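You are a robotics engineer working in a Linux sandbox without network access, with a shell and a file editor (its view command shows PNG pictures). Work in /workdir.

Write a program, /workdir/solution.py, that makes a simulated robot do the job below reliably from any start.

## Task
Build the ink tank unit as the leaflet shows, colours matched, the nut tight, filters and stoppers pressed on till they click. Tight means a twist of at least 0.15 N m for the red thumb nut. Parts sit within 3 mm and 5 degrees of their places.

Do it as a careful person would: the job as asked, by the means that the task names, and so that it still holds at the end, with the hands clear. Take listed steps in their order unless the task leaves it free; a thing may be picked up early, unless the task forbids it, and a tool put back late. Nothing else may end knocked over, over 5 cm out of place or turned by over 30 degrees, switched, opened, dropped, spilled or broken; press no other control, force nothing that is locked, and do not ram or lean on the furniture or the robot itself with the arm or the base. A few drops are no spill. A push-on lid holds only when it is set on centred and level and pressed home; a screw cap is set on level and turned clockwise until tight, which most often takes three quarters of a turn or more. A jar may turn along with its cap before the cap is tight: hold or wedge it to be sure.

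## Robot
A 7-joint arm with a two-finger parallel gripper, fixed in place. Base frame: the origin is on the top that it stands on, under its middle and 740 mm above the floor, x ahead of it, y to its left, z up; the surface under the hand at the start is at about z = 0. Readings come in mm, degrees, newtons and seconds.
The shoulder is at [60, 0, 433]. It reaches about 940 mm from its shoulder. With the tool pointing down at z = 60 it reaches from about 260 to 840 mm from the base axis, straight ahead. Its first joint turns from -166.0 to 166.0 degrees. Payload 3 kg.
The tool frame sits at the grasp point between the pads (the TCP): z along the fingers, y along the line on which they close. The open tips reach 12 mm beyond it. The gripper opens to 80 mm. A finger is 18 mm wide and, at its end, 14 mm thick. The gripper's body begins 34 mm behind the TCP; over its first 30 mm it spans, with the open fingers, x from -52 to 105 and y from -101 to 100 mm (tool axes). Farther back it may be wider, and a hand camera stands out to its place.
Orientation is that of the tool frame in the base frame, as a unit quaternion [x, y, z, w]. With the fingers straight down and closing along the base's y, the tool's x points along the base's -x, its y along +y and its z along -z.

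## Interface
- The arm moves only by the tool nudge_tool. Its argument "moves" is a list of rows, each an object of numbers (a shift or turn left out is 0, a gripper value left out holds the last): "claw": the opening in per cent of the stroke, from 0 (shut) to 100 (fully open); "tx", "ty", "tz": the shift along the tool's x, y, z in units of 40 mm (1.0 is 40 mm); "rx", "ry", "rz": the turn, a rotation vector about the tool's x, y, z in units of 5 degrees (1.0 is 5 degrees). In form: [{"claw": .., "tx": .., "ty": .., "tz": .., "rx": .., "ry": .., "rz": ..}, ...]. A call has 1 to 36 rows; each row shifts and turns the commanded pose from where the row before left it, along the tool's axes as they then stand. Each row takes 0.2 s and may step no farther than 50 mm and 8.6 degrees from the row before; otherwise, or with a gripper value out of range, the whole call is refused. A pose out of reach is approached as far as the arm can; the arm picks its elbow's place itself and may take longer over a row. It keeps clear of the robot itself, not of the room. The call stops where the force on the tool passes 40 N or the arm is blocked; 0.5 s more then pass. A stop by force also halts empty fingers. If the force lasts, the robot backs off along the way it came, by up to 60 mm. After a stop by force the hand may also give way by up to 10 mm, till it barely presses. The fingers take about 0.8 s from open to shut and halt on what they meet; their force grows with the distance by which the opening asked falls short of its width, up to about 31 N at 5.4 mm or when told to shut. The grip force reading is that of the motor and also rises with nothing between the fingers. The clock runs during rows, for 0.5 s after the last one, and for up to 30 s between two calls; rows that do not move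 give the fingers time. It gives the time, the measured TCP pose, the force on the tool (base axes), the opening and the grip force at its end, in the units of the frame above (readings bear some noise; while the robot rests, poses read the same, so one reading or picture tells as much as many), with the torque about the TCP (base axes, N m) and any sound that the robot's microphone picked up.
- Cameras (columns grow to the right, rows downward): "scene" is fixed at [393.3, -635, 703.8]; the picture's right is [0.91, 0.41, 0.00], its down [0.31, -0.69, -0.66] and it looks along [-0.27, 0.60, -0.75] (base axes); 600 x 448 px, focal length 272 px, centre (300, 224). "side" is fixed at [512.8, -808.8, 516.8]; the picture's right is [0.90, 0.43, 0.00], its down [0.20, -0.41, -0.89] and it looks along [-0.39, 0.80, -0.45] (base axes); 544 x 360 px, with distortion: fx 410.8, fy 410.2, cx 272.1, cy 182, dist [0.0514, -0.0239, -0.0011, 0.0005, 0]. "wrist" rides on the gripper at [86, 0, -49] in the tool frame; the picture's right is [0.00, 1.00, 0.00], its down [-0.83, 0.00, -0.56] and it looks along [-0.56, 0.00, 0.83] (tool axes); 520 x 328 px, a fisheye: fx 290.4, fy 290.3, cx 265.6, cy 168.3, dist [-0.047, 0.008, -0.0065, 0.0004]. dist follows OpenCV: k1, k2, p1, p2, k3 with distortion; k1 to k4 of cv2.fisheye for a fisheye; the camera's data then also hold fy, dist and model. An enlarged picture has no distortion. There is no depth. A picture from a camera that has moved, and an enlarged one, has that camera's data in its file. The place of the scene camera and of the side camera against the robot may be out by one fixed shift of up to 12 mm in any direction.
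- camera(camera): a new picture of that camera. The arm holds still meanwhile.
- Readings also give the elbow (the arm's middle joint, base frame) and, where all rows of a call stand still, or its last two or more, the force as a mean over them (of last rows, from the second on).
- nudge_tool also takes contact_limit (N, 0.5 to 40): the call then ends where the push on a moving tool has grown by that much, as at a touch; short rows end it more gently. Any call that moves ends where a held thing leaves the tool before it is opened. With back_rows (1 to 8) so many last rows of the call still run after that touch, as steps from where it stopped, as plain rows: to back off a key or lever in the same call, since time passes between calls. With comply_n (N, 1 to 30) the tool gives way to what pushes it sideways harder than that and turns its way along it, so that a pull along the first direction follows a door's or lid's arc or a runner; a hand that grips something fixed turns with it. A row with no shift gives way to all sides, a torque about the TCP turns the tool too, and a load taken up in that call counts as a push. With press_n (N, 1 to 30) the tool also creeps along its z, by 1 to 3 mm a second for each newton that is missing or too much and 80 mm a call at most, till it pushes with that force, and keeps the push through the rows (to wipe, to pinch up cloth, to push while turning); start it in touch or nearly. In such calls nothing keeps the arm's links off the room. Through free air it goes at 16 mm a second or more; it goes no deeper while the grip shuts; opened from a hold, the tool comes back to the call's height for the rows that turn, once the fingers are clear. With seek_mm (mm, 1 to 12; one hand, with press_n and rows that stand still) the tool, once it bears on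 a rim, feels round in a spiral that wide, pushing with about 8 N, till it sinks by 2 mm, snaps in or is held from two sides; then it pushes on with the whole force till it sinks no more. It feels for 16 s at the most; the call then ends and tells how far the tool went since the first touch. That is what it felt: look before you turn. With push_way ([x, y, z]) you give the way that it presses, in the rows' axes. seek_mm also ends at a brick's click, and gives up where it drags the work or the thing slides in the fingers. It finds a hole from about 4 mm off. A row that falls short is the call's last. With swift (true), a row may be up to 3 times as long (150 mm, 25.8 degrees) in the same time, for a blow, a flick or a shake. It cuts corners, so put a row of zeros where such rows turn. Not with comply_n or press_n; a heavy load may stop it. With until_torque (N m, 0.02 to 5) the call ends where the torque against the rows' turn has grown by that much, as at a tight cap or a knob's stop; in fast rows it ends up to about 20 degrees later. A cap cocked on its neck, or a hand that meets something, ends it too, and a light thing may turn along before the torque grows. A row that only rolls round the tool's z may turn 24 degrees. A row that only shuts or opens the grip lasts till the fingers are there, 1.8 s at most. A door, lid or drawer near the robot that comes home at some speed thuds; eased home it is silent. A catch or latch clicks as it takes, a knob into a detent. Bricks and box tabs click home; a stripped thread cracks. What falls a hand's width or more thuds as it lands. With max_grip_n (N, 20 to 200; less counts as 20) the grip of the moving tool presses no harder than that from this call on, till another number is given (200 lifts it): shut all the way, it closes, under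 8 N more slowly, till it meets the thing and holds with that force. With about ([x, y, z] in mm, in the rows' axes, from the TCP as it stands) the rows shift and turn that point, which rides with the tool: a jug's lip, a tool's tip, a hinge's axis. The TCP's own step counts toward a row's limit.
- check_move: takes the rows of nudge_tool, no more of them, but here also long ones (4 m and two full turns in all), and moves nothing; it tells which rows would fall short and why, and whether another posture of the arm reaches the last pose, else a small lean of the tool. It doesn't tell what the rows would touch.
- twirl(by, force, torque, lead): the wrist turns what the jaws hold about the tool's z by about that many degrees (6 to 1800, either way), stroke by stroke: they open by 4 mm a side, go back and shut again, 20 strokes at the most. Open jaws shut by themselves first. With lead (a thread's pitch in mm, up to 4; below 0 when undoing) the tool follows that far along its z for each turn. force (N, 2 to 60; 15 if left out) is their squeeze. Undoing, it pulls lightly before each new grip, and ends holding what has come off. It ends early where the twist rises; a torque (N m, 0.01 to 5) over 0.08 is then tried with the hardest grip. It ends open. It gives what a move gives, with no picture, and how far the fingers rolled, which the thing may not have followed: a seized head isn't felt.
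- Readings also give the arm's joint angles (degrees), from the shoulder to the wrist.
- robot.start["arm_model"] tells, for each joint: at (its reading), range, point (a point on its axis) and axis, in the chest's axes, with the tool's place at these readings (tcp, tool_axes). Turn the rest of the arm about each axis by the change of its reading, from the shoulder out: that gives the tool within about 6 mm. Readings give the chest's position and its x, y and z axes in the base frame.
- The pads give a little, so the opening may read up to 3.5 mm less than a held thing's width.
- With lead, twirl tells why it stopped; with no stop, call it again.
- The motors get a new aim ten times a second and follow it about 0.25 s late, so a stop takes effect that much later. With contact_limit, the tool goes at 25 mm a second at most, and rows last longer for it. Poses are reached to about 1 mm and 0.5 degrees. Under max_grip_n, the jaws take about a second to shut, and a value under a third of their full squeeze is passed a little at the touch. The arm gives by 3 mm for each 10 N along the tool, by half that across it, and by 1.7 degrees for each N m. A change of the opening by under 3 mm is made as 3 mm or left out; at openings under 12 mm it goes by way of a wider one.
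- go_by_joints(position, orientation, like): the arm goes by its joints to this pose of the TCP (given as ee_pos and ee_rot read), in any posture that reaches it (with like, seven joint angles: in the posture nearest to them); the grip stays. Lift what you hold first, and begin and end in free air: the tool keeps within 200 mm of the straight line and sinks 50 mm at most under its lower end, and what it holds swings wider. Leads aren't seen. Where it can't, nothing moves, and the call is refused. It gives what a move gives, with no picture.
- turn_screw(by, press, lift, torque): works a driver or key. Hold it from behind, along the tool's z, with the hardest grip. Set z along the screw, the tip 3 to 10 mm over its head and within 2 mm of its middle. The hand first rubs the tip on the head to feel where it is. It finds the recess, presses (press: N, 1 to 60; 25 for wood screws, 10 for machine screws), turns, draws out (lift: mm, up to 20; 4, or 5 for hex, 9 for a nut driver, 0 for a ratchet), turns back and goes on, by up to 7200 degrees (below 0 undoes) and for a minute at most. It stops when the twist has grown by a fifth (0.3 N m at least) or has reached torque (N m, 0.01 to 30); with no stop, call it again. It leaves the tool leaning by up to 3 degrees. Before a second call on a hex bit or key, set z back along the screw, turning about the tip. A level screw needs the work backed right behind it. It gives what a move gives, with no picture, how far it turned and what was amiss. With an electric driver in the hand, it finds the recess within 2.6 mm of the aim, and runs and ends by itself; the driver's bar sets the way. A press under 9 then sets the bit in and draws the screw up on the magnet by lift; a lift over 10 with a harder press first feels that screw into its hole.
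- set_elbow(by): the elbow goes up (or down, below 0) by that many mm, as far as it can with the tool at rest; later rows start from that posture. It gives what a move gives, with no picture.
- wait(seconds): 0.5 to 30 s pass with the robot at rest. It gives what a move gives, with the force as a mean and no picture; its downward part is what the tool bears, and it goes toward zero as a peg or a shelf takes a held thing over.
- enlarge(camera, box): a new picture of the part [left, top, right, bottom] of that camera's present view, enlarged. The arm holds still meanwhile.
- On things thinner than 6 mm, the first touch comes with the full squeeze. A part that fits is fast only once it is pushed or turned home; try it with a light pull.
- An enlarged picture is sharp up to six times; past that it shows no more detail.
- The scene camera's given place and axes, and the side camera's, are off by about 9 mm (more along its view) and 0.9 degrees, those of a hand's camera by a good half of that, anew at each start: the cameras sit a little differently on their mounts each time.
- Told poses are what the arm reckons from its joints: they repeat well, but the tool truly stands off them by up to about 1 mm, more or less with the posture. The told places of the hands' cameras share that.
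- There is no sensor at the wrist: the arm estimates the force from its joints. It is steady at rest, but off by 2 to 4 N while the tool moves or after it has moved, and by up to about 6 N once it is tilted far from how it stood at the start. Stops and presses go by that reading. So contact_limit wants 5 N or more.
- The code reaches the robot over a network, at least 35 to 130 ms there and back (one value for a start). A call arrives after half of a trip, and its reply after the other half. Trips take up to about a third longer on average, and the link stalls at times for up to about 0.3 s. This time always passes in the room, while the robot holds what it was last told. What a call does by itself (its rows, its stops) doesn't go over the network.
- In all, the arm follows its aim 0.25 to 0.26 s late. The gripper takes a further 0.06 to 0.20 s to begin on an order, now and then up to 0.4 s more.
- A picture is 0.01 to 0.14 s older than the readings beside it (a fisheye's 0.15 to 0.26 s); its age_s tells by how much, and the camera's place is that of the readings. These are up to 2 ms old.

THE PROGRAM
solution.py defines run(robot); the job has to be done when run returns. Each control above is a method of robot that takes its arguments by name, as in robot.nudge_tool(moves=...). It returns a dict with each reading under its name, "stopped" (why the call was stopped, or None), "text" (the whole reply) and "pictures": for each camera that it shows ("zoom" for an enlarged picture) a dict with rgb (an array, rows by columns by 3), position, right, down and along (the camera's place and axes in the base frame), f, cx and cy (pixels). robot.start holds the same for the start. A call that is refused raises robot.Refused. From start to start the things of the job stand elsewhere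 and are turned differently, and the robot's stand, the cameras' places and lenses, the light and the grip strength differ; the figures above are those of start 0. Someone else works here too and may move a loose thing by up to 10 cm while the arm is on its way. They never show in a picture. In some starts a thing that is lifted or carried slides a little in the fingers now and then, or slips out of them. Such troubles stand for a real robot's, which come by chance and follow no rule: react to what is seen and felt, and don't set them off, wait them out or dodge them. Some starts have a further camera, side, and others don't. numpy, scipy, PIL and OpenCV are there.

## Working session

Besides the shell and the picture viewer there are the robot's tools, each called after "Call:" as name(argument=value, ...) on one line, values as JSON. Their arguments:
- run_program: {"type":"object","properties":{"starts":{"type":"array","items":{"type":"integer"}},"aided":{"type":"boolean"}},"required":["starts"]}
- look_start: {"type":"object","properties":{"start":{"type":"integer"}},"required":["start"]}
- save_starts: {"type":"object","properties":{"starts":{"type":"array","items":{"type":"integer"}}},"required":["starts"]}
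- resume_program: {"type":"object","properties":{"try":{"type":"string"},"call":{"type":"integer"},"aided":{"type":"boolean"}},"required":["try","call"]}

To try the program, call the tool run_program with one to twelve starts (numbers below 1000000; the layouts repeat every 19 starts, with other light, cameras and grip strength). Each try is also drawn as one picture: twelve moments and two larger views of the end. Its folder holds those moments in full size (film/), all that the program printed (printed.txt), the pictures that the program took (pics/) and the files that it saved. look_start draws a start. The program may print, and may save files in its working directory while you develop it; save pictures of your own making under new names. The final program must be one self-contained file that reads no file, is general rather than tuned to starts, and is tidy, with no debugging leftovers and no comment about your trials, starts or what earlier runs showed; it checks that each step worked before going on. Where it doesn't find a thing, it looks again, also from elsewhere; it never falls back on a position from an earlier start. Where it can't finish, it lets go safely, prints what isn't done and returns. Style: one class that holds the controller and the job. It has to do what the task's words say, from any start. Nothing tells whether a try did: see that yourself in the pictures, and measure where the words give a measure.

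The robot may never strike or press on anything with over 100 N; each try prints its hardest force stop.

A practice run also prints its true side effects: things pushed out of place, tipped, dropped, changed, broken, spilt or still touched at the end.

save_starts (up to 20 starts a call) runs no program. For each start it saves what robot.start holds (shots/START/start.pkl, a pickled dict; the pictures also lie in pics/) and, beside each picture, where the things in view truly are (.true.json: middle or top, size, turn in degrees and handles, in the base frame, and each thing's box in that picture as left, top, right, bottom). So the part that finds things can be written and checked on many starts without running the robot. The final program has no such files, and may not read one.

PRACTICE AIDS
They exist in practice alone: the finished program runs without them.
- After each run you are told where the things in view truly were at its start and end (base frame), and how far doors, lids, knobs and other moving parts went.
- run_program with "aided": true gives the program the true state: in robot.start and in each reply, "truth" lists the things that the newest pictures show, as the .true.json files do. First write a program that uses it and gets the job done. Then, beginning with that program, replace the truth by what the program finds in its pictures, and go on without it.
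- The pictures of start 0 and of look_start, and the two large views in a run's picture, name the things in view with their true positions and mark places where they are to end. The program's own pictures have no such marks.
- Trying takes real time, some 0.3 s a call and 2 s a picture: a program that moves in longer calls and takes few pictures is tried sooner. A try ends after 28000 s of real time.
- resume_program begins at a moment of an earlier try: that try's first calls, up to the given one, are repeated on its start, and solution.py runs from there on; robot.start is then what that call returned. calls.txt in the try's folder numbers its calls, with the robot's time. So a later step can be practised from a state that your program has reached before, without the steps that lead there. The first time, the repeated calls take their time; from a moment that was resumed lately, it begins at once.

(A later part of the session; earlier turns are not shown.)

```bash
cd /workdir && cat src/h_job.py
```

```text
    # ------------------------------------------------------------------ handling

    def lower(self, goal, slow):
        """Goes down to the goal, the last `slow` mm gently. Gives the height that is left if a touch stops it."""
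        way = self.tool[:3, 3] - goal[:3, 3]
        above = pose(unit(way) * min(slow, np.linalg.norm(way))) @ goal
        reply = self.nudge(self.rows(above, 5.0) + self.rows(goal, 1.0, start=above), contact_limit=TOUCH)
        *aside, left = (self.tool - goal)[:3, 3]
        if max(np.linalg.norm(aside), abs(left) / 2) > 3 and not reply["stopped"]:
            self.refused.append(self.joints)
            raise RuntimeError("the arm doesn't reach down there")
        return left if reply["stopped"] or left > 2 else 0.0

    def press(self, force, rows=({},) * 10, **options):
        """Pushes straight down."""
        return self.nudge(list(rows), press_n=force, push_way=(-self.tool[2, :3]).tolist(), **options)

    def check_hold(self):
        if self.gap < self.held.width - 4:
            raise RuntimeError(f"the {self.held.name} slipped in the fingers")

    def let_go(self, slack, rise):
        """Opens the fingers a little, notes where the part stays and goes up."""
        thing, self.held = self.held, None
        self.place(thing, self.tool @ thing.grip, 2.0)
        self.set_opening(max(thing.width + slack, self.gap))
        self.line(raised(self.tool, rise), 10.0)

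    def rise(self):
        """Goes up as far as the arm can in this posture."""
        for station in self.way_up():
            if not self.reaches(station, 10.0):
                break

    def close_on(self, thing, take):
        """Shuts the fingers on a thing, after a last look at it from just above."""
        thing.failed.append(take.tool)
        self.set_opening(take.opening)
        self.go(take.joints)
        before = thing.pose
        if thing.colour == "wood":
            self.watch_trays([self.look(take.tool[:3, 3], 250)])
        else:
            fit = self.settled(thing, before, [self.look(self.middle(thing), CLOSE_UP[thing.kind][1])])
            if fit.views and fit.share < SEEN - 0.1:
                raise RuntimeError(f"the {thing.name} is no longer where it was")
            self.place(thing, fit.pose)
        change = thing.pose @ np.linalg.inv(before)
        goal = change @ take.tool
        if np.linalg.norm(turn_of(change)) > 8 or np.linalg.norm((goal - take.tool)[:3, 3]) > 4:
            raise RuntimeError(f"the {thing.name} has shifted")
        self.line(change @ take.start)
        if self.lower(goal, 4.0) > 3.0:
            raise RuntimeError(f"something was in the way of the fingers at the {thing.name}")
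        miss = np.linalg.inv(self.tool) @ goal
        self.held, thing.grip, thing.width = thing, pose((0, -miss[1, 3], 0)) @ miss @ take.grip, take.width
        self.set_opening(0)
        self.rest()
        if not max(take.width - 4, 0.8) < self.gap < take.span + 1.5:
            self.let_go(SLACK, 0)
            raise RuntimeError(f"the fingers didn't get a good hold of the {thing.name}")
        thing.width = min(take.width, self.gap + 2.5)
        thing.failed.clear()

    def pick(self, thing, take):
        self.close_on(thing, take)
        self.rise()
        self.check_hold()

    def check_grip(self):
        """Sees how the part lies in the fingers."""
        thing = self.held
        self.check_hold()
        frame = self.tool @ thing.grip
        view = self.look(self.middle(thing, frame), {"tank": 130, "bar": 200}.get(thing.kind, 45))
        pads, fits, view.hand = self.tool @ pose((0, 0, PAD_Z)), [], view.hand[:6]
        slips = [(0, 0, 1), (0, 4, 1), (0, 0, 6)] + [(turn, 8, 6) for turn in (0, 10, -10, 22, -22, 40, -40)]
        cases = [((0, turn, 0), search, (1.2, 0.3, 1.2, 0.7, play, 0.7)) for turn, search, play in slips]
        cases += [((x, 0, z), 2, (1.2, 1.2, 1.2, 6, 6, 6))
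                   for x, z in product((-9, 9), repeat=2) if thing.kind in TURNED]
        for turn, search, spread in cases:
            guess = pads @ pose(turn=turn) @ np.linalg.inv(pads) @ frame
            fits.append(self.fit(thing, guess, [view], search, spread, pads, slop=0.1))
            fits[-1].evidence -= 0.1 * sum(spread)
            if fits[0].share > SEEN + 0.3:
                break
        best = best_of(fits)
        if best.share < SEEN - 0.1:
            raise RuntimeError(f"I can't make out how the {thing.name} lies in the fingers")
        thing.grip = np.linalg.inv(self.tool) @ best.pose

    def lay_down(self):
        """Lays the held part on a clear place, so that it is well to take again."""
        thing = self.held
        plans = (self.laying(thing, thing.grip, thing.width, *rests) for rests in self.resting_poses(thing))
        plan = next(filter(None, plans), None)
        if plan is None:
            raise RuntimeError(f"I find no place to lay the {thing.name} down")
        self.go(plan.joints)
        self.check_hold()
        self.lower(raised(plan.tool, -2.0), 12.0)
        self.let_go(SLACK, APPROACH)

    def cramped(self):
        """Whether the unit has been moved so near the robot's stand or the leaflet that the hand lacks room."""
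        boxes = self.obstacles(*(thing for thing in self.things.values() if thing is not self.leaflet))
        here, there = box_gaps(raised(np.array([[self.holder.pose], [self.holder.home]]), 195),
                               np.array([(125.0, 125.0, 135.0)]), boxes)
        return here < min(there - (25 if self.things["clamp bar"].seated else 4), 10)

    def slide(self, thing, way, turn=np.zeros(3)):
        """Slides the unit or a tray as far along a way as one grasp allows. Tells whether there was such a grasp.

        Pulled by the stud or the nut the unit would tip, so it is then held just off the table.
        """
        start, cargo, grasps, plans = thing.pose, self.cargo(thing), self.grasps(thing.kind, thing.pose), []
        steps = np.array([pose(start[:3, 3] + share * way, share * turn) @ pose(-start[:3, 3])
                          for share in np.linspace(0, 1, 11)])
        boxes, free = self.obstacles(thing, *cargo), self.clear_steps(thing, steps)
        for grasp in grasps:
            grasp.cost += abs(np.cross((grasp.tool - start)[:3, 3], unit(way))[2]) / 20
        for take in self.takes(thing, grasps)[:40]:
            tools = steps @ take.tool
            last = last_of(free & (self.clearance(tools, boxes, take.opening) > 1) & self.follow(tools, take.joints)[1])
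            if last / 10 * np.linalg.norm(way) > 12:
                plans.append((take.cost - last, take, steps[last]))
        if plans:
            _, take, change = min(plans, key=lambda plan: plan[0])
            try:
                self.close_on(thing, take)
                lift = 6.0 * (take.tool[2, 3] > POST_TOP)
                self.line(raised(self.tool, lift), 2.0)
                self.nudge(self.rows(change @ self.tool, 4.0), contact_limit=SLIDE)
                self.lower(raised(self.tool, -lift), lift)
            finally:
                if self.held:
                    self.let_go(SLACK, APPROACH)
                for part in cargo * (thing is not self.holder):
                    part.pose = thing.pose @ np.linalg.inv(start) @ part.pose
        return bool(plans)

    def slide_back(self):
        """Slides the unit towards its place. Tells whether there was a way to.

        The hand goes a little farther, as the unit lags behind it. It doesn't turn the unit by the nut.
        """
        holder = self.holder
        way = (holder.home - holder.pose)[:3, 3] * (1, 1, 0)
        turn = turn_of(holder.home @ np.linalg.inv(holder.pose)) * (not self.things["thumb nut"].begun)
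        holder.tries, holder.doubt = holder.tries + 1, 5.0
        slid = self.slide(holder, way + 15 * unit(way), turn)
        self.locate(holder)
        return slid

    def drag(self, bar):
        """Drags the bar a little way with a light press on its top. Tells whether there was a way to."""
        plan = self.dragging(bar)
        if plan:
            self.set_opening(0)
            self.go(plan.joints)
            self.line(raised(plan.tool, APPROACH - 10))
            self.lower(raised(plan.tool, -4.0), 8.0)
            self.place(bar, plan.shift @ bar.pose, 5.0)
            self.press(DRAG, self.rows(plan.shift @ self.tool, 2.0))
            self.line(raised(self.tool, APPROACH), 10.0)
        return plan is not None

    def make_ready(self, thing):
        """Gets a part that can't go straight into the unit a step on: lays it anew, drags it, or slides a tray away."""
        take = next(filter(None, (self.roundabout_take(thing, awkward) for awkward in range(3))), None)
        if thing.kind == "bar" and (not take or toppled(thing, thing.pose)) and self.drag(thing):
            return
        if (not take or take.cost > 20) and any(self.slide(tray, way) for tray, way in self.tray_shifts(thing)):
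            return
        if not take:
            for part in self.loose_parts(thing, self.middle(thing), 120):
                self.locate(part)
            raise RuntimeError(f"I find no way to take the {thing.name}")
        self.pick(thing, take)
        self.lay_down()

    # ------------------------------------------------------------------ assembling

    def sight_unit(self, thing):
        """Renews from here where the unit stands, and the tank on which a part is to sit. Gives the picture."""
        view = self.look(self.seat(thing)[:3, 3], 160)
        level = raised(self.holder.pose, TABLE - self.holder.pose[2, 3])
        fit = best_of(self.fit(self.holder, level, [view], search, (3, 3, 0.4, 0.05, 0.05, 1), slop=0.05)
                      for search in (0, 6))
        if fit.share < SEEN - 0.15:
            self.holder.doubt = 5.0
            raise RuntimeError("the unit is no longer where it was")
        self.place(self.holder, fit.pose)
        if thing.kind in PORT_Y:
            tank = self.things[f"{thing.colour} tank"]
            fit = self.fit(tank, tank.pose, [view], 1, (0.5, 0.5, 0.2, 0.2, 0.2, 0.7), slop=0.05)
            if fit.share > SEEN:
                self.place(tank, fit.pose)
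        return view

    def over_seat(self, thing, frame):
        """How high a part at this pose is above its seat, or None if it isn't in line with that."""
        offset = np.linalg.inv(self.seat(thing)) @ frame
        upright = (abs(offset[2, 2]) if thing.kind in ("nut", "bar") else offset[2, 2]) > 0.985
        x, y, z = self.middle(thing, offset)
        return z - MIDDLE[thing.kind] if upright and np.hypot(x, y) < 4 else None

    def sight_in(self, thing):
        """Brings the held part over its seat by sight. Gives the tool's pose with the part home."""
        for _ in range(3):
            plan = self.setting(thing, thing.grip, thing.width, spare=-0.3)
            if plan.cost == np.inf or not self.fit_grip(thing.kind, thing.grip):
                raise RuntimeError(f"the {thing.name} can't be set in as it is held")
            self.go(plan.joints)
            planned = self.seat(thing) @ plan.spin @ np.linalg.inv(thing.grip)
            self.check_grip()
            self.sight_unit(thing)
            goal = self.seat(thing) @ plan.spin @ np.linalg.inv(thing.grip)
            change = np.linalg.inv(planned) @ goal
            if np.linalg.norm(change[:3, 3]) < 4 and np.linalg.norm(turn_of(change)) < 3:
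                self.line(raised(goal, self.tool[2, 3] - goal[2, 3]))
                return goal
        raise RuntimeError(f"the {thing.name} doesn't stay put in the fingers")

    def set_on(self, thing):
        """Feels the held part onto its seat, and presses it on if it is one that clicks."""
        entry, clicks = ENTRY[thing.kind], thing.kind in PORT_Y
        for _ in range(3):
            goal = self.sight_in(thing)
            self.clicked = False
            if self.lower(raised(goal, entry - 2), 6.0) < 0.5:
                self.lower(raised(goal, -1.0), 6.0)
            self.check_hold()
            if self.tool[2, 3] - goal[2, 3] > (8.0 if thing.kind == "nut" else 2.0) or clicks and not self.clicked:
                self.press(PRESS[thing.kind], seek_mm=3 if thing.kind in TURNED else 4)
                self.check_hold()
            left = self.tool[2, 3] - goal[2, 3]
            if self.clicked or left < (entry - 1.5 if thing.kind in TURNED else 3.0):
                thing.begun = True
                return
            self.line(raised(self.tool, HOVER[thing.kind] - left), 10.0)
        raise RuntimeError(f"the {thing.name} doesn't go in")

    def height_on_seat(self, thing):
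        """How far above its seat a part stands, as seen from here."""
        view, seat = self.sight_unit(thing), self.seat(thing)
        if thing.kind in TURNED:
            view = self.look(self.middle(thing, seat), 70)
        tilt = 3 if thing.kind in TURNED else 1
        fit = best_of(self.fit(thing, raised(seat, height), [view], search, (0.5, 0.5, 3, tilt, tilt, 1), slop=0.2)
                      for height in (0, 3, 6, 9) for search in (0, 2))
        height = self.over_seat(thing, fit.pose)
        if fit.share < SEEN + (0.08 if thing.kind == "stopper" else -0.05) or height is None:
            thing.begun = False
            raise RuntimeError(f"I don't see the {thing.name} on its seat")
        self.place(thing, raised(seat, height), 0.3)
        return height

    def come_over(self, thing, tools, opening):
        """Takes the empty hand above the best of some poses at a part on its seat. Gives that pose, set by sight."""
        joints, costs = self.ways_down(tools, self.obstacles(thing), opening, HOVER[thing.kind])
        if thing.kind == "nut":
            costs += self.twirl_costs(joints)
        if costs.min() == np.inf:
            raise RuntimeError(f"I find no way to the {thing.name}")
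        self.set_opening(opening)
        self.go(joints[costs.argmin()])
        before = thing.pose[:3, 3]
        self.height_on_seat(thing)
        goal = pose(thing.pose[:3, 3] - before) @ tools[costs.argmin()]
        self.line(raised(goal, self.tool[2, 3] - goal[2, 3]))
        return goal

    def tighten(self, nut):
        """Runs the nut down the stud till the twist is reached. Tells whether it was.

        Between twirls the hand goes back to a height at which the fingers bite well and keep off the bar.
        """
        if self.held is None:
            grips = spun(hand_pose(carry(nut.pose, (0, 0, GRIP_AT["nut"][0] + PAD_Z)), 0), 20)
            if self.lower(self.come_over(nut, grips, nut.width + 12), 4.0) > 2:
                raise RuntimeError("something was in the way of the fingers at the nut")
            self.held, nut.grip = nut, np.linalg.inv(self.tool) @ nut.pose
        start, height, tight = self.tool[:2, 3], self.seat(nut)[2, 3] + FINGER_TIP + 7, False
        for _ in range(14):
            tight = "rose to the torque" in self.note(self.robot.twirl(by=300, torque=TIGHT, lead=THREAD_PITCH))["text"]
            if tight or self.room(self.joints)[:6].min() < 3 or np.linalg.norm(self.tool[:2, 3] - start) > 4:
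                break
            self.line(raised(self.tool, height - self.tool[2, 3]))
        self.let_go(SLACK, HOVER["nut"])
        return tight

    def press_home(self, thing):
        """Presses on a part's top with the shut fingers, easing the push on and off. Tells whether it clicked."""
        top = carry(thing.pose, (0, 0, TURNED[thing.kind][-1][2]))
        self.clicked = False
        self.lower(raised(self.come_over(thing, spun(hand_pose(top + (0, 0, FINGER_TIP), 0), 15), 0.0), -5.0), 9.0)
        for share in (0.5, 0.75, 1.0, 0.5):
            self.press(share * (PRESS[thing.kind] + 2))
        self.line(raised(self.tool, HOVER[thing.kind]), 10.0)
        return self.clicked

    def make_fast(self, thing):
        """Lets go of a part on its seat, tightens it or presses it home, and checks that it sits."""
        if thing.kind == "nut":
            sits = self.tighten(thing) and self.height_on_seat(thing) < 1.8
        elif thing.kind in PORT_Y:
            self.clicked &= self.held is thing
            if self.held:
                self.let_go(RELEASE, HOVER[thing.kind])
                self.place(thing, raised(self.seat(thing), 2.0), 0.3)
            sits = self.clicked or self.press_home(thing) or self.press_home(thing) or self.height_on_seat(thing) < 0.7
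        else:
            if self.held:
                self.let_go(SLACK, 45.0)
            sits = thing.begun = self.height_on_seat(thing) < (4.0 if thing.kind == "bar" else 2.0)
        if not sits:
            raise RuntimeError(f"the {thing.name} doesn't sit fast yet")
        self.place(thing, self.seat(thing), 0.3)
        thing.seated = True

    # ------------------------------------------------------------------ the job

    def work_on(self, thing):
        """One go at a part: finds it, takes it, and builds it in or lays it down better."""
        if self.holder.doubt > 1:
            self.locate(self.holder)
        while self.cramped() and self.holder.tries < MOST_TRIES:
            if self.held:
                self.lay_down()
            if not self.slide_back():
                break
        if not (self.held or thing.begun):
            self.locate(thing)
            height = self.over_seat(thing, thing.pose)
            thing.begun = height is not None and height < (ENTRY[thing.kind] if thing.kind in TURNED else 2.0) and (
                thing.kind != "tank" or thing.pose[:3, 1] @ self.holder.pose[:3, 1] > 0)
        if not (self.held or thing.begun):
            self.watch_tanks(thing)
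            take = self.direct_take(thing)
            if not take:
                return self.make_ready(thing)
            self.pick(thing, take)
        if not thing.begun:
            self.set_on(thing)
        self.make_fast(thing)

    def recover(self):
        """Gets the hand up after something went wrong, and empty unless it is the unit that has moved."""
        thing = self.held
        if thing:
            height = self.over_seat(thing, self.tool @ thing.grip)
            if thing.begun or height is not None and height < ENTRY[thing.kind] - 1.5:
                self.let_go(RELEASE if thing.kind in PORT_Y else SLACK, 0.0)
        self.rest()
        if self.held and self.gap < 2.5:
            self.held, fallen = None, self.tool @ thing.grip
            self.place(thing, raised(fallen, TABLE - corners(self.solids(thing.kind, fallen))[:, 2].min()), 5.0)
            thing.tries -= 0.8
        elif self.held:
            thing.width = min(thing.width, self.gap + 2.5)
        if self.tool[2, 3] < 160:
            self.rise()
        if self.held and self.holder.doubt <= 1:
            self.lay_down()

    def missing(self):
        return [thing for thing in self.things.values() if thing.kind in ENTRY and not thing.seated]

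    def next_part(self):
        """The part to work on: of the first kind that isn't built in, one just lost, else the least troublesome."""
        for kind in ("tank", "bar", "nut", "filter", "stopper"):
            waiting = [thing for thing in self.missing() if thing.kind == kind]
            waiting.sort(key=lambda thing: (thing.doubt < 5 or thing.tries > 4, thing.tries // 2))
            if waiting:
                return self.held or waiting[0]
        return None

    def stand_clear(self):
        """Lets go of anything held where it can do no harm, and takes the hand away."""
        def set_down():
            if self.held:
                self.lower(raised(self.tool, -self.tool[2, 3]), 30.0)
                self.let_go(SLACK, APPROACH)

        for step in (self.recover, lambda: self.held and self.lay_down(), set_down,
                     lambda: self.go_high(heading(self.tool[:3, 3]))):
            with suppress(*self.mishaps):
                step()

    def build(self):
        """The whole job, part by part in the leaflet's order."""
        troubles = 0
        while ((thing := self.next_part()) and troubles < MOST_TROUBLES
               and all(part.tries < MOST_TRIES for part in self.missing())):
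            try:
                if troubles:
                    self.recover()
                thing = self.next_part()
                thing.tries += 1
                if self.known_ground is None:
                    self.get_bearings()
                    self.survey()
                self.work_on(thing)
                troubles = 0
            except self.mishaps as trouble:
                print(f"Trouble with the {thing.name}: {trouble}.")
                troubles += 1
        self.stand_clear()
        missing = ", ".join(thing.name for thing in self.missing())
        print(f"Not done: {missing}." if missing else "The ink tank unit is built.")


def run(robot):
    InkUnitBuilder(robot).build()
```

```bash
cd /workdir && ls runs | tail -12; ls runs/072_start5017 | head -30; cat dev/rp.py | head -80; grep -n "DRAG" -A14 runs/072_start5017/printed.txt | sed -n 20,70p
```

```text
070_start188
070_start189
070_start190
070_start191
072_start5010
072_start5011
072_start5012
072_start5013
072_start5014
072_start5015
072_start5016
072_start5017
calls.txt
film
film.png
fits.pkl
log.txt
pics
printed.txt
solution.py
"""replay helper: load fits.pkl of a run"""
import sys,pickle,copy,numpy as np,cv2,glob,os
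from types import SimpleNamespace
np.set_printoptions(precision=1,suppress=True,linewidth=200)
src=''.join(open(f).read() for f in sorted(glob.glob('/workdir/src/[a-y]_*.py')))
exec(compile(src,'sol','exec'),globals())
class Rb:
    class Refused(Exception): pass
def load(run):
    run=run if os.path.isdir(run) else glob.glob('/workdir/runs/'+run)[0]
    V,F,start=pickle.load(open(run+'/fits.pkl','rb'))
    for f in F: f.setdefault('tag',None)
    return SimpleNamespace(V=V,F=F,start=start,dir=run)
def builder(R,i):
    r=Rb(); r.start=R.start; b=InkUnitBuilder(r); s=copy.deepcopy(R.F[i]['state'])
    for n,t in s['things'].items(): vars(b.things[n]).update(vars(t))
    b.held=s['held'] and b.things[s['held']]
    for k in('mount','tool','joints','gap','known_ground'): setattr(b,k,s[k])
    for t in [b.holder]+b.trays:
        if t.home is None: t.home=s['home'] if t is b.holder and s.get('home') is not None else t.pose

    return b
def view(R,b,k):
    d=R.V[k]; rgb=cv2.imdecode(d['png'],1)
    v=SimpleNamespace(logs=np.log(cv2.GaussianBlur(rgb.astype(np.float32),(0,0),0.8)+12),blurred={},rgb=rgb,id=k,**{q:d[q] for q in('told','tool','hand','f','centre')})
    return b.settle_eye(v)
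def overlay(b,v,items,h=420):
    im=np.ascontiguousarray(v.rgb[...,::-1]).copy()
    for (t,P),c in zip(items,[(0,255,0),(255,0,255),(0,255,255),(255,255,0)]*9):
        o=outline(v,t,P,0.8*GRAIN[t.kind]/2)
        for p in o.pixels: cv2.circle(im,(int(round(p[0])),int(round(p[1]))),1,c,-1)
    return cv2.resize(im,(int(im.shape[1]*h/im.shape[0]),h),interpolation=cv2.INTER_AREA)
def sheet(ims,cols=3,path='/tmp/a.png'):
    w=max(i.shape[1] for i in ims); h=max(i.shape[0] for i in ims); rows=-(-len(ims)//cols)
    S=np.zeros((rows*h,cols*w,3),np.uint8)
    for k,i in enumerate(ims): S[k//cols*h:k//cols*h+i.shape[0],k%cols*w:k%cols*w+i.shape[1]]=i
    cv2.imwrite(path,S)
def show(R,ids,cols=3,h=380):
    ims=[]
    for i in ids:
        f=R.F[i]; b=builder(R,i); t=b.things[f['name']]
        for k in f['views'][:3]:
            im=overlay(b,view(R,b,k),[(t,f['pose'])] if f['pose'] is not None else [],h); cv2.putText(im,'%d %s'%(i,f['name']),(5,18),0,0.6,(255,255,255),2); ims.append(im)
    sheet(ims,cols)
if __name__=='__main__':
    show(load(sys.argv[1]),[int(a) for a in sys.argv[2:]])
```

View /workdir/runs/072_start5017/film.png

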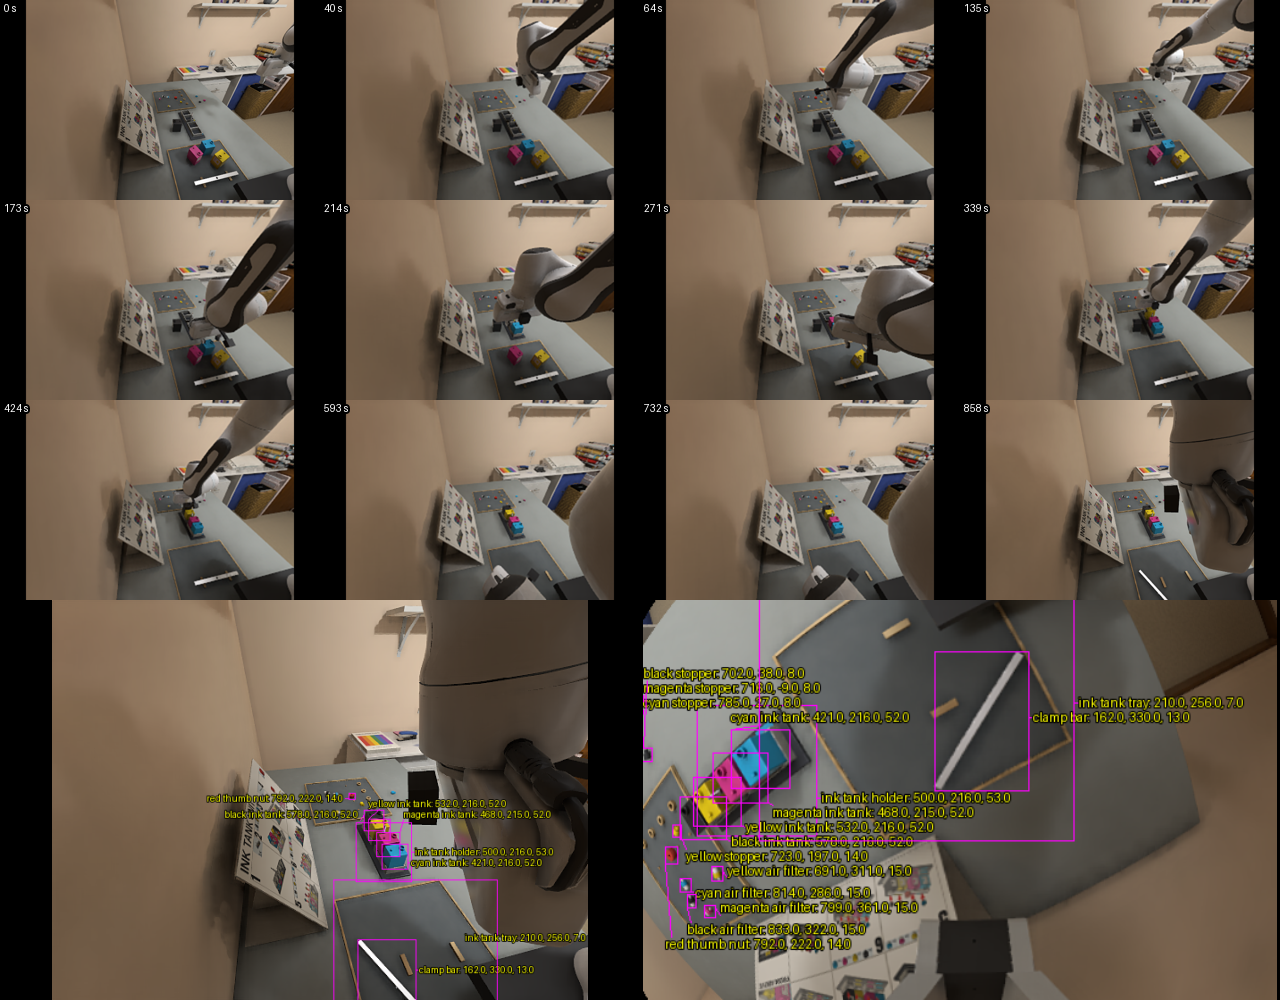

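```bash
cd /workdir && grep -n "DRAG" runs/072_start5017/log.txt | head -4; n=$(grep -n "DROP clamp" runs/072_start5017/log.txt | head -1 | cut -d: -f1); sed -n "$n,+110p" runs/072_start5017/log.txt | cut -c1-220
```

```text
227:!! DRAG None
244:!! DRAG (np.float64(4.774012426226725), array([  9.9, -17.4,   0. ]), [0.39, -0.68, -0.62])
258:!! DRAG (np.float64(4.8526899502607), array([  9.9, -17.4,   0. ]), [0.39, -0.68, -0.62])
272:!! DRAG (np.float64(4.804896864676303), array([  9.9, -17.4,   0. ]), [0.39, -0.68, -0.62])
!! DROP clamp bar [191.4 237.7 103.2] in holder [-308.    19.8  110.2]
   #267 nudge_tool {} [192.1 238.6 109.9] F [0.8 0.1 1.1] gap 0.0   
!! Trouble with the clamp bar: the held thing left the tool.
  RECOVER
== clamp bar call 270 t 470 cpu 147
  sight148 examine clamp bar ['0.14/-3.7', '0.14/-4.0', '0.12/-4.2'] [149.8 225.4   7.4] axis [ 1.  -0.1  0. ] err [ 28.8 -12.6  -5.6] 1.9s
  sight149 search clamp bar ['0.93/4.4', '0.67/2.7', '0.67/2.7'] [119.5 237.2  12.1] axis [1. 0. 0.] err [-1.5 -0.8 -0.9] 3.0s
  sight150 search clamp bar ['0.20/-1.6', '0.12/-2.6'] [391.2 226.9  46.8] axis [0. 0. 1.] err [270.2 -11.1  33.8] 0.2s
  sight151 search clamp bar ['0.30/-0.7', '0.18/-1.8', '0.01/-2.9'] [410.8 196.1  97. ] axis [0. 1. 0.] err [289.8 -41.9  84. ] 0.2s
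  sight152 examine clamp bar ['0.80/5.6', '0.87/5.4', '0.80/4.6'] [120.3 258.5  10.2] axis [1. 0. 0.] err [-0.7 20.5 -2.8] 1.8s
  fit153 examine clamp bar share 0.78 ev 5.3 moved [-0.2 -0.8 -0. ] [-0.  0. -0.] err [-0.9 19.6 -0.2]
  fit154 examine fittings tray share 0.00 ev -0.0 moved [0. 0. 0.] [-0. -0.  0.] 
  fit155 examine tank tray share 0.77 ev 7.4 moved [-0.5  0.1 -0.1] [-0.   0.   0.1] 
  take156 None 0.0s
  take157 None 0.8s
  take158 cost 7.7 w 10 tool z [-0.1, -0.61, -0.79] at [121.4 259.7  22. ] part in hand [-4.   1.   8.5] 1.0s
!! DRAG None
  fit159 close_on clamp bar share 0.87 ev 3.8 moved [-0.3 -0.  -0. ] [ 0.   0.  -0.1] err [-1.3 19.6 -0.2]
   #298 nudge_tool {'contact_limit': 7.0} [121.7 259.6  22.5] F [1.8 1.1 0.8] gap 20.0   
  lower left 0.0
   #299 nudge_tool {} [121.6 259.6  22.3] F [1.8 1.1 0.8] gap 9.4   
   #311 nudge_tool {'contact_limit': 7.0} [182.4 338.8  22.2] F [ 1.2 -2.  -0.5] gap 9.4  stopped in row 18: the force on the tool changed by as much as was asked 
  lower left 1.7
  laid
== clamp bar call 313 t 544 cpu 158
  sight160 examine clamp bar ['0.94/7.9', '0.94/6.9', '0.82/6.2'] [162.5 326.6  11.3] axis [ 0.5 -0.9 -0. ] err [-0.5 -1.4 -1.7] 1.5s
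  fit161 examine clamp bar share 0.92 ev 7.6 moved [ 0.2  0.3 -0. ] [-0.  0.  0.] err [-0.3 -1.1 -0.2]
  fit162 examine fittings tray share 0.00 ev -0.0 moved [0. 0. 0.] [-0. -0.  0.] 
  fit163 examine tank tray share 0.85 ev 11.1 moved [-0.3 -0.2 -0.1] [-0.   0.  -0.1] 
  take164 None 0.0s
  take165 None 0.8s
  take166 None 0.9s
  take167 None 2.4s
!! DRAG (np.float64(4.774012426226725), array([  9.9, -17.4,   0. ]), [0.39, -0.68, -0.62])
   #320 nudge_tool {} [236.6 385.7 194. ] F [ 2.5  1.2 -2.3] gap 0.0   
   #323 nudge_tool {'contact_limit': 7.0} [161.8 329.4  33.5] F [1.8 1.9 1. ] gap 0.0  stopped in row 13: the force on the tool changed by as much as was asked 
  lower left 4.1
   #324 nudge_tool {'press_n': 5.0} [171.7 312.1  28.8] F [ 2.3 -0.9  1.5] gap 0.0   
== clamp bar call 325 t 573 cpu 164
  sight168 examine clamp bar ['0.96/8.2', '0.96/7.2', '0.74/4.2'] [162.8 326.2  13.2] axis [ 0.5 -0.9 -0. ] err [-0.2 -1.8  0.2] 1.2s
  fit169 examine clamp bar share 0.96 ev 8.2 moved [-0.   0.2 -0. ] [-0.   0.  -0.1] err [-0.2 -1.7 -0.2]
  fit170 examine fittings tray share 0.00 ev -0.0 moved [0. 0. 0.] [-0. -0.  0.] 
  fit171 examine tank tray share 0.79 ev 9.4 moved [-0.3  0.1 -0.3] [-0.  0.  0.] 
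  take172 None 0.0s
  take173 None 0.8s
  take174 None 0.9s
  take175 None 2.4s
!! DRAG (np.float64(4.8526899502607), array([  9.9, -17.4,   0. ]), [0.39, -0.68, -0.62])
   #332 nudge_tool {} [242.3 334.7 194.2] F [1.6 0.  1.4] gap 0.0   
   #335 nudge_tool {'contact_limit': 7.0} [162.3 327.9  33.5] F [ 2.6 -0.6  1.8] gap 0.0  stopped in row 13: the force on the tool changed by as much as was asked 
  lower left 4.1
   #336 nudge_tool {'press_n': 5.0} [172.1 310.5  29.9] F [-0.1  0.   2.2] gap 0.0   
== clamp bar call 337 t 601 cpu 170
  sight176 examine clamp bar ['0.96/8.3', '0.96/7.3', '0.76/4.5'] [162.5 326.7  12.8] axis [ 0.5 -0.9 -0. ] err [-0.5 -1.3 -0.2] 1.2s
  fit177 examine clamp bar share 0.96 ev 8.2 moved [0.1 0.1 0. ] [-0.   0.  -0.1] err [-0.4 -1.2 -0.2]
  fit178 examine fittings tray share 0.00 ev -0.0 moved [0. 0. 0.] [-0. -0.  0.] 
  fit179 examine tank tray share 0.78 ev 9.1 moved [ 0.1  0.1 -0.3] [-0.  0.  0.] 
  take180 None 0.0s
  take181 None 0.9s
  take182 None 1.0s
  take183 None 2.5s
!! DRAG (np.float64(4.804896864676303), array([  9.9, -17.4,   0. ]), [0.39, -0.68, -0.62])
   #344 nudge_tool {} [242.4 333.7 193.6] F [-0.8  1.6  1.4] gap 0.0   
   #347 nudge_tool {'contact_limit': 7.0} [161.2 329.7  33.8] F [3.1 0.5 0.5] gap 0.0  stopped in row 14: the force on the tool changed by as much as was asked 
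  lower left 4.4
   #348 nudge_tool {'press_n': 5.0} [171.  311.6  26. ] F [1.2 0.4 0.7] gap 0.0   
== clamp bar call 349 t 629 cpu 177
  sight184 examine clamp bar ['0.96/8.2', '0.96/7.2', '0.69/3.4'] [162.6 326.6  13.2] axis [ 0.5 -0.9 -0. ] err [-0.4 -1.4  0.2] 1.2s
  fit185 examine clamp bar share 0.96 ev 8.1 moved [-0.   0.2  0. ] [-0.   0.  -0.1] err [-0.4 -1.3 -0.2]
  fit186 examine fittings tray share 0.00 ev -0.0 moved [0. 0. 0.] [-0. -0.  0.] 
  fit187 examine tank tray share 0.77 ev 9.0 moved [-0.  -0.1 -0.3] [-0.  0.  0.] 
  take188 None 0.0s
  take189 None 0.8s
  take190 None 1.0s
  take191 None 2.6s
!! DRAG (np.float64(4.798695009779806), array([  9.9, -17.4,   0. ]), [0.39, -0.68, -0.62])
   #356 nudge_tool {} [242.2 334.2 194.1] F [ 2.9 -0.2  1.6] gap 0.0   
   #359 nudge_tool {'contact_limit': 7.0} [161.2 329.4  33.7] F [1.1 0.6 1.9] gap 0.0  stopped in row 13: the force on the tool changed by as much as was asked 
  lower left 4.3
   #360 nudge_tool {'press_n': 5.0} [171.3 311.1  29.7] F [0.8 0.6 1. ] gap 0.0   
== clamp bar call 361 t 657 cpu 183
  sight192 examine clamp bar ['0.96/8.3', '0.96/7.2', '0.68/3.3'] [162.3 326.9  12.6] axis [ 0.5 -0.9 -0. ] err [-0.7 -1.1 -0.4] 1.6s
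  fit193 examine clamp bar share 0.95 ev 8.1 moved [ 0.1  0.1 -0. ] [-0.   0.  -0.2] err [-0.6 -1.  -0.2]
  fit194 examine fittings tray share 0.00 ev -0.0 moved [0. 0. 0.] [-0. -0.  0.] 
  fit195 examine tank tray share 0.79 ev 9.3 moved [-0.1  0.3 -0.3] [-0.  0. -0.] 
  take196 None 0.0s
  take197 None 0.8s
  take198 None 1.0s
  take199 None 2.5s
!! DRAG (np.float64(4.794348569920335), array([  9.9, -17.4,   0. ]), [0.39, -0.68, -0.62])
   #368 nudge_tool {} [242.7 334.2 194.2] F [ 1.5  1.  -0.5] gap 0.0   
   #371 nudge_tool {'contact_limit': 7.0} [161.3 330.   33.7] F [ 0.6 -1.5  0.6] gap 0.0  stopped in row 13: the force on the tool changed by as much as was asked 
  lower left 4.3
   #372 nudge_tool {'press_n': 5.0} [171.4 311.7  24.1] F [ 1.3 -0.2  0.1] gap 0.0   
== clamp bar call 373 t 685 cpu 189
  sight200 examine clamp bar ['0.96/8.2', '0.96/7.1', '0.72/3.8'] [161.9 327.3  12.2] axis [ 0.5 -0.9 -0. ] err [-0.1 -1.7 -0.8] 1.3s
  fit201 examine clamp bar share 0.96 ev 8.1 moved [ 0.2 -0.  -0. ] [-0.   0.  -0.1] err [ 0.  -1.7 -0.2]
  fit202 examine fittings tray share 0.00 ev -0.0 moved [0. 0. 0.] [-0. -0.  0.] 
  fit203 examine tank tray share 0.77 ev 8.9 moved [-0.1 -0.2 -0.3] [-0.  0.  0.] 
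  take204 None 0.0s
  take205 None 0.9s
  take206 None 1.0s
  take207 None 2.5s
!! DRAG (np.float64(4.748879483809377), array([  9.9, -17.4,   0. ]), [0.39, -0.68, -0.62])
   #380 nudge_tool {} [241.9 334.5 194.2] F [1.  1.4 0.3] gap 0.0   
   #383 nudge_tool {'contact_limit': 7.0} [161.2 329.6  33.7] F [ 0.4 -1.2  0.6] gap 0.0  stopped in row 13: the force on the tool changed by as much as was asked 
  lower left 4.3
   #384 nudge_tool {'press_n': 5.0} [170.9 312.   25.5] F [ 1.3 -1.   0.7] gap 0.0   
== clamp bar call 385 t 713 cpu 195
  sight208 examine clamp bar ['0.96/8.3', '0.96/7.2', '0.74/4.2'] [161.9 327.2  12.2] axis [ 0.5 -0.9 -0. ] err [-0.1 -1.8 -0.8] 1.3s
  fit209 examine clamp bar share 0.96 ev 8.1 moved [ 0.2 -0.  -0. ] [-0.   0.  -0.1] err [ 0.1 -1.9 -0.2]
```

```bash
cd /workdir && grep -H "!! DRAG (" runs/*/log.txt | sed 's/np.float64//; s/array//' | cut -c1-150 | uniq -w 24 -c | head -40; echo; grep -H "!! DRAG (" runs/*/log.txt | sed 's/np.float64//; s/array//' | grep -v 072_start5017 | cut -c1-150 | tail -50
```

```text
      1 runs/072_start5013/log.txt:!! DRAG ((6.180639287825425), ([-19.3,   5.4,   0. ]), [0.67, -0.19, -0.72])
     11 runs/072_start5017/log.txt:!! DRAG ((4.774012426226725), ([  9.9, -17.4,   0. ]), [0.39, -0.68, -0.62])

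runs/072_start5013/log.txt:!! DRAG ((6.180639287825425), ([-19.3,   5.4,   0. ]), [0.67, -0.19, -0.72])
```

```bash
cd /workdir && n=$(grep -n "DROP black" runs/072_start5013/log.txt | head -1 | cut -d: -f1); sed -n "$n,+100p" runs/072_start5013/log.txt | cut -c1-200
```

```text
!! DROP black tank [444.8 295.  279.7] in holder [-12.9  22.  310.7]
   #330 nudge_tool {} [436.8 287.5 309.7] F [ 1.6  2.  -1.8] gap 59.0  heard: thud 'thud'
   #331 nudge_tool {} [436.8 287.5 309.7] F [ 1.6  2.  -1.8] gap 0.0   
!! Trouble with the black tank: the held thing left the tool.
  RECOVER
== black tank call 332 t 523 cpu 177
  sight186 examine black tank [] 0.5s
  sight187 search black tank ['0.49/0.8'] [329.3 264.   53.1] axis [ 0.   0.9 -0.4] err [149.3 -97.3  21.6] 2.9s
  sight188 search black tank ['0.49/0.8', '0.48/0.6', '0.48/0.6'] [329.3 264.   53.1] axis [ 0.   0.9 -0.4] err [149.3 -97.3  21.6] 13.1s
  sight189 search black tank [] 2.1s
  sight190 search black tank ['0.67/2.4'] [414.6 265.2  89.1] axis [ 0.4 -0.  -0.9] err [236.2 -99.8  55.4] 2.2s
  sight191 search black tank ['0.67/2.4', '0.40/-0.0', '0.38/-0.2'] [414.6 265.2  89.1] axis [ 0.4 -0.  -0.9] err [236.2 -99.8  55.4] 7.5s
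  sight192 search black tank [] 2.1s
  sight193 search black tank ['0.50/0.9'] [409.6 265.4 107.5] axis [ 0.4 -0.  -0.9] err [231.1 -99.6  73.8] 2.9s
  sight194 search black tank ['0.51/1.4', '0.50/1.1', '0.49/1.1'] [372.5 260.8 148.9] axis [0. 0. 1.] err [ 192.5 -104.2  122.9] 7.6s
  sight195 examine black tank [] 5.2s
  sight196 examine black tank ['0.33/-1.3'] [416.5 267.1  78.1] axis [ 0.4 -0.1 -0.9] err [238.1 -98.3  44.4] 7.3s
  sight197 examine black tank ['0.33/-1.3', '0.17/-3.5', '0.16/-3.7'] [416.5 267.1  78.1] axis [ 0.4 -0.1 -0.9] err [238.1 -98.3  44.4] 15.6s
  sight198 examine black tank ['0.21/-3.7'] [362.2 257.6 146.3] axis [-0.1  0.  -1. ] err [ 182.  -107.4  112.3] 6.4s
  sight199 examine black tank ['0.27/-2.5'] [399.  240.8 141.4] axis [ 0.4  0.  -0.9] err [ 220.4 -124.   107.6] 8.8s
  sight200 examine black tank ['0.29/-1.9', '0.28/-1.9', '0.27/-2.2'] [404.9 264.9 126.4] axis [-0. -1. -0.] err [ 224.8 -104.1   96.3] 18.7s
  sight201 examine black tank ['0.27/-2.2'] [324.7 264.8  48.1] axis [ 0.1  0.7 -0.7] err [145.1 -97.5  15.1] 7.6s
  sight202 examine black tank ['0.22/-3.2'] [324.  266.4  57.9] axis [ 0.  -0.9 -0.5] err [ 144.1 -102.1   26. ] 7.8s
  sight203 examine black tank ['0.27/-2.2', '0.25/-2.5', '0.24/-2.5'] [324.7 264.8  48.1] axis [ 0.1  0.7 -0.7] err [145.1 -97.5  15.1] 19.0s
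  sight204 search black tank ['0.51/1.1'] [195.  351.5  42.2] axis [-0.5 -0.5 -0.7] err [ 13.1 -15.7   9.4] 2.1s
  sight205 search black tank ['0.66/2.5', '0.65/2.4', '0.61/2.2'] [184.2 360.   30.4] axis [-0.2  1.   0. ] err [ 3.5 -1.1  0.4] 13.5s
  sight206 search black tank [] 2.3s
  sight207 search black tank ['0.64/2.2'] [529.  260.4  75.8] axis [-0.   0.4 -0.9] err [ 348.9 -102.8   42.2] 2.4s
  sight208 search black tank ['0.64/2.2', '0.59/1.5', '0.37/-0.3'] [529.  260.4  75.8] axis [-0.   0.4 -0.9] err [ 348.9 -102.8   42.2] 7.0s
  sight209 search black tank [] 2.6s
  sight210 search black tank ['0.68/2.9'] [526.9 236.8 132.7] axis [-0.   0.4 -0.9] err [ 346.8 -126.7   99. ] 2.8s
  sight211 search black tank ['0.68/2.9', '0.58/1.9', '0.56/1.9'] [526.9 236.8 132.7] axis [-0.   0.4 -0.9] err [ 346.8 -126.7   99. ] 8.2s
  sight212 examine black tank ['0.23/-3.1'] [532.7 241.1 120.7] axis [ 0.2  0.4 -0.9] err [ 353.3 -122.3   87. ] 6.0s
  sight213 examine black tank ['0.38/-0.3'] [527.5 267.3 124.4] axis [ 0.   0.9 -0.5] err [347.6 -94.3  92.3] 9.0s
  sight214 examine black tank ['0.38/-0.3', '0.26/-2.3', '0.26/-2.5'] [527.5 267.3 124.4] axis [ 0.   0.9 -0.5] err [347.6 -94.3  92.3] 18.1s
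  sight215 examine black tank ['0.22/-4.1'] [525.7 241.9 119.3] axis [-0.   0.4 -0.9] err [ 345.5 -121.5   85.6] 8.6s
  sight216 examine black tank ['0.22/-4.4'] [538.6 274.7 125.2] axis [ 0.4  0.  -0.9] err [360.3 -90.1  91.5] 13.6s
  sight217 examine black tank ['0.22/-4.1', '0.22/-4.4', '0.18/-4.9'] [525.7 241.9 119.3] axis [-0.   0.4 -0.9] err [ 345.5 -121.5   85.6] 26.9s
  sight218 examine black tank ['0.36/-0.7'] [180.4 368.   38.7] axis [-0.2  0.8 -0.5] err [-0.4  6.3  6.7] 7.3s
  sight219 examine black tank ['0.54/2.4', '0.54/2.4', '0.51/2.0'] [183.2 360.3  23.2] axis [ 0.2 -1.  -0. ] err [ 4.1 -8.6 -6.8] 10.5s
  fit220 examine black tank share 0.05 ev -6.3 moved [-0.9  2.2 -0. ] [-0.  -0.   0.3] err [ 3.3 -6.4  5. ]
  fit221 examine fittings tray share 0.00 ev -0.0 moved [0. 0. 0.] [ 0. -0.  0.] 
  fit222 examine tank tray share 0.81 ev 5.6 moved [-0.4  0.5 -0.1] [0.  0.  0.1] 
  take223 None 0.0s
  take224 cost 13.8 w 40 tool z [-0.11, 0.46, -0.88] at [190.5 328.4  37.9] part in hand [62.7 -0.  36.6] 0.8s
  fit225 close_on black tank share 0.34 ev -0.7 moved [-1.7  0.2 -0. ] [-0.  -0.   0.1] err [ 1.5 -6.3  5. ]
!! Trouble with the black tank: the black tank is no longer where it was.
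  RECOVER
== black tank call 388 t 772 cpu 346
  sight226 examine black tank ['0.39/-0.2'] [182.2 366.2  27.8] axis [-0.2  0.8 -0.5] err [ 1.5  4.5 -4.3] 7.8s
  sight227 examine black tank ['0.49/1.4', '0.47/1.1', '0.39/-0.2'] [178.9 362.3  27. ] axis [-0.2  1.   0. ] err [-2.   1.2 -2.8] 10.4s
  sight228 examine black tank ['0.82/8.6', '0.81/7.6', '0.74/7.2'] [180.8 359.8  28. ] axis [-0.2  1.  -0. ] err [-0.1 -1.3 -2. ] 4.9s
  fit229 examine black tank share 0.71 ev 6.5 moved [-0.6  0.3 -0. ] [-0.  -0.  -0.1] err [-0.8 -1.   0.1]
  fit230 examine fittings tray share 0.00 ev -0.0 moved [0. 0. 0.] [ 0. -0.  0.] 
  fit231 examine tank tray share 0.84 ev 8.8 moved [ 0.  -0.7 -0.1] [-0.  0.  0.] 
  take232 None 0.0s
  take233 None 0.0s
  take234 cost 11.7 w 50 tool z [-0.19, -0.53, -0.83] at [174.2 389.6  36.4] part in hand [56.7 -1.2 37.2] 1.8s
  fit235 close_on black tank share 0.52 ev 1.3 moved [-0.5 -0.2 -0. ] [-0.  -0.   0.8] err [-1.3 -1.3  0.1]
   #405 nudge_tool {'contact_limit': 7.0} [173.6 389.4  70.9] F [-0.9  1.9  0.9] gap 61.8  stopped in row 3: the force on the tool changed by as much as was asked 
  lower left 34.5
!! Trouble with the black tank: something was in the way of the fingers at the black tank.
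  RECOVER
== magenta tank call 408 t 820 cpu 364
  sight236 examine magenta tank ['0.75/7.3', '0.74/7.0', '0.74/7.0'] [489.9 386.5  35.8] axis [ 0. -0.  1.] err [-1.1 -1.5 -2.2] 3.8s
  fit237 examine magenta tank share 0.62 ev 4.5 moved [ 0.4  0.1 -0. ] [ 0.  -0.  -0.1] err [-0.7 -1.4 -0.2]
  fit238 examine fittings tray share 0.81 ev 4.0 moved [ 0.  -0.1 -0. ] [-0. -0. -0.] 
  fit239 examine tank tray share 0.84 ev 2.4 moved [ 1.4 -0.  -0. ] [-0.  0. -0.] 
  take240 cost 3.6 w 50 tool z [-0.18, 0.17, -0.97] at [490.9 386.1  74.5] part in hand [17.2 -0.  72.2] 0.2s
  fit241 close_on magenta tank share 0.37 ev -0.4 moved [-1.3  2.4 -0. ] [-0.   0.  -0.4] err [-2.   1.1 -0.2]
!! Trouble with the magenta tank: the magenta tank is no longer where it was.
  RECOVER
== magenta tank call 421 t 840 cpu 369
  sight242 examine magenta tank ['0.76/7.7', '0.75/7.4', '0.75/7.4'] [491.  387.7  35.1] axis [0. 0. 1.] err [ 0.  -0.3 -2.9] 3.8s
  fit243 examine magenta tank share 0.58 ev 3.8 moved [ 0.3 -0.4 -0. ] [ 0.  -0.  -0.1] err [ 0.3 -0.8 -0.2]
  fit244 examine fittings tray share 0.85 ev 4.9 moved [-0.1  0.2 -0. ] [-0. -0. -0.] 
  fit245 examine tank tray share 0.86 ev 2.7 moved [ 0.1 -0.   0. ] [-0.   0.  -0.1] 
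  take246 cost 3.1 w 50 tool z [0.18, -0.17, -0.97] at [490.7 387.8  69.5] part in hand [-16.   -0.   67.3] 0.2s
  fit247 close_on magenta tank share 0.44 ev 0.6 moved [ 0.1 -0.2 -0. ] [-0. -0.  0.] err [ 0.4 -1.  -0.2]
   #433 nudge_tool {'contact_limit': 7.0} [491.2 387.8  69. ] F [-1.1  1.3 -0.8] gap 57.9   
  lower left 0.0
   #434 nudge_tool {} [491.2 387.8  69. ] F [-1.1  1.2 -0.8] gap 49.9   
  fit248 check_grip magenta tank share 0.78 ev 4.9 moved [-1.5  0.  -2. ] [-0.  -1.  -0.8] err [-0.7 -0.  -1.6]
  fit249 check_grip magenta tank share 0.77 ev 4.7 moved [-1.3 -0.  -2.2] [ 0.1 -0.5 -0. ] err [-0.6 -0.1 -1.8]
  fit250 check_grip magenta tank share 0.78 ev 4.9 moved [-1.5  0.  -2.1] [-0.  -1.  -0.8] err [-0.7 -0.  -1.7]
  fit251 check_grip magenta tank share 0.77 ev 4.8 moved [-1.3 -0.  -2.1] [ 0.1 -0.6 -0.1] err [-0.6 -0.1 -1.7]
  fit252 check_grip magenta tank share 0.38 ev -0.2 moved [-7.  -0.   2.2] [-0.7  3.6  0.5] err [-1.8 -0.   3. ]
  fit253 check_grip magenta tank share 0.77 ev 4.7 moved [ 3.5  0.  -2.7] [  0.  -10.5  -0.1] err [-0.6 -0.  -1.8]
  fit254 check_grip magenta tank share 0.18 ev -3.1 moved [-2.2  1.8 -1.5] [0.7 1.3 0.2] err [7.8 1.7 0.7]
  fit255 check_grip magenta tank share 0.76 ev 4.5 moved [ 9.2 -0.1 -4.3] [  0.1 -22.6   0.2] err [-0.6 -0.1 -1.8]
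  fit256 check_grip magenta tank share 0.18 ev -2.9 moved [-13.6   1.4  -3.5] [ 1.  18.8  0.9] err [4.  1.3 3.1]
  fit257 check_grip magenta tank share 0.17 ev -3.1 moved [ 2.8  1.  -1.2] [-0.4 -2.7 -0.4] err [-12.    1.    5.1]
  fit258 sight_unit holder share 0.70 ev 6.0 moved [ 0.8  0.1 -0.6] [ 0.1  0.  -0.2] err [-0.1 -0.9 -0.8]
  fit259 sight_unit holder share 0.70 ev 6.0 moved [ 0.8  0.1 -0.6] [ 0.1  0.1 -0.2] err [-0.  -0.9 -0.8]
  fit260 check_grip magenta tank share 0.80 ev 5.1 moved [-0.4  0.3  0.1] [ 0.1 -0.   0. ] err [-0.9 -0.2 -1.8]
  fit261 sight_unit holder share 0.71 ev 6.3 moved [-0.2  0.2 -0.8] [0. 0. 0.] err [-0.2 -0.8 -1. ]
  fit262 sight_unit holder share 0.71 ev 6.3 moved [-0.2  0.2 -0.8] [0. 0. 0.] err [-0.2 -0.8 -1. ]
   #453 nudge_tool {'contact_limit': 7.0} [419.7 266.1 102.8] F [-0.1  1.  -1. ] gap 49.9   
  lower left 0.0
   #454 nudge_tool {'contact_limit': 7.0} [419.2 265.4  79.9] F [-0.1  0.6 -0.4] gap 49.9   
  lower left 0.0
```

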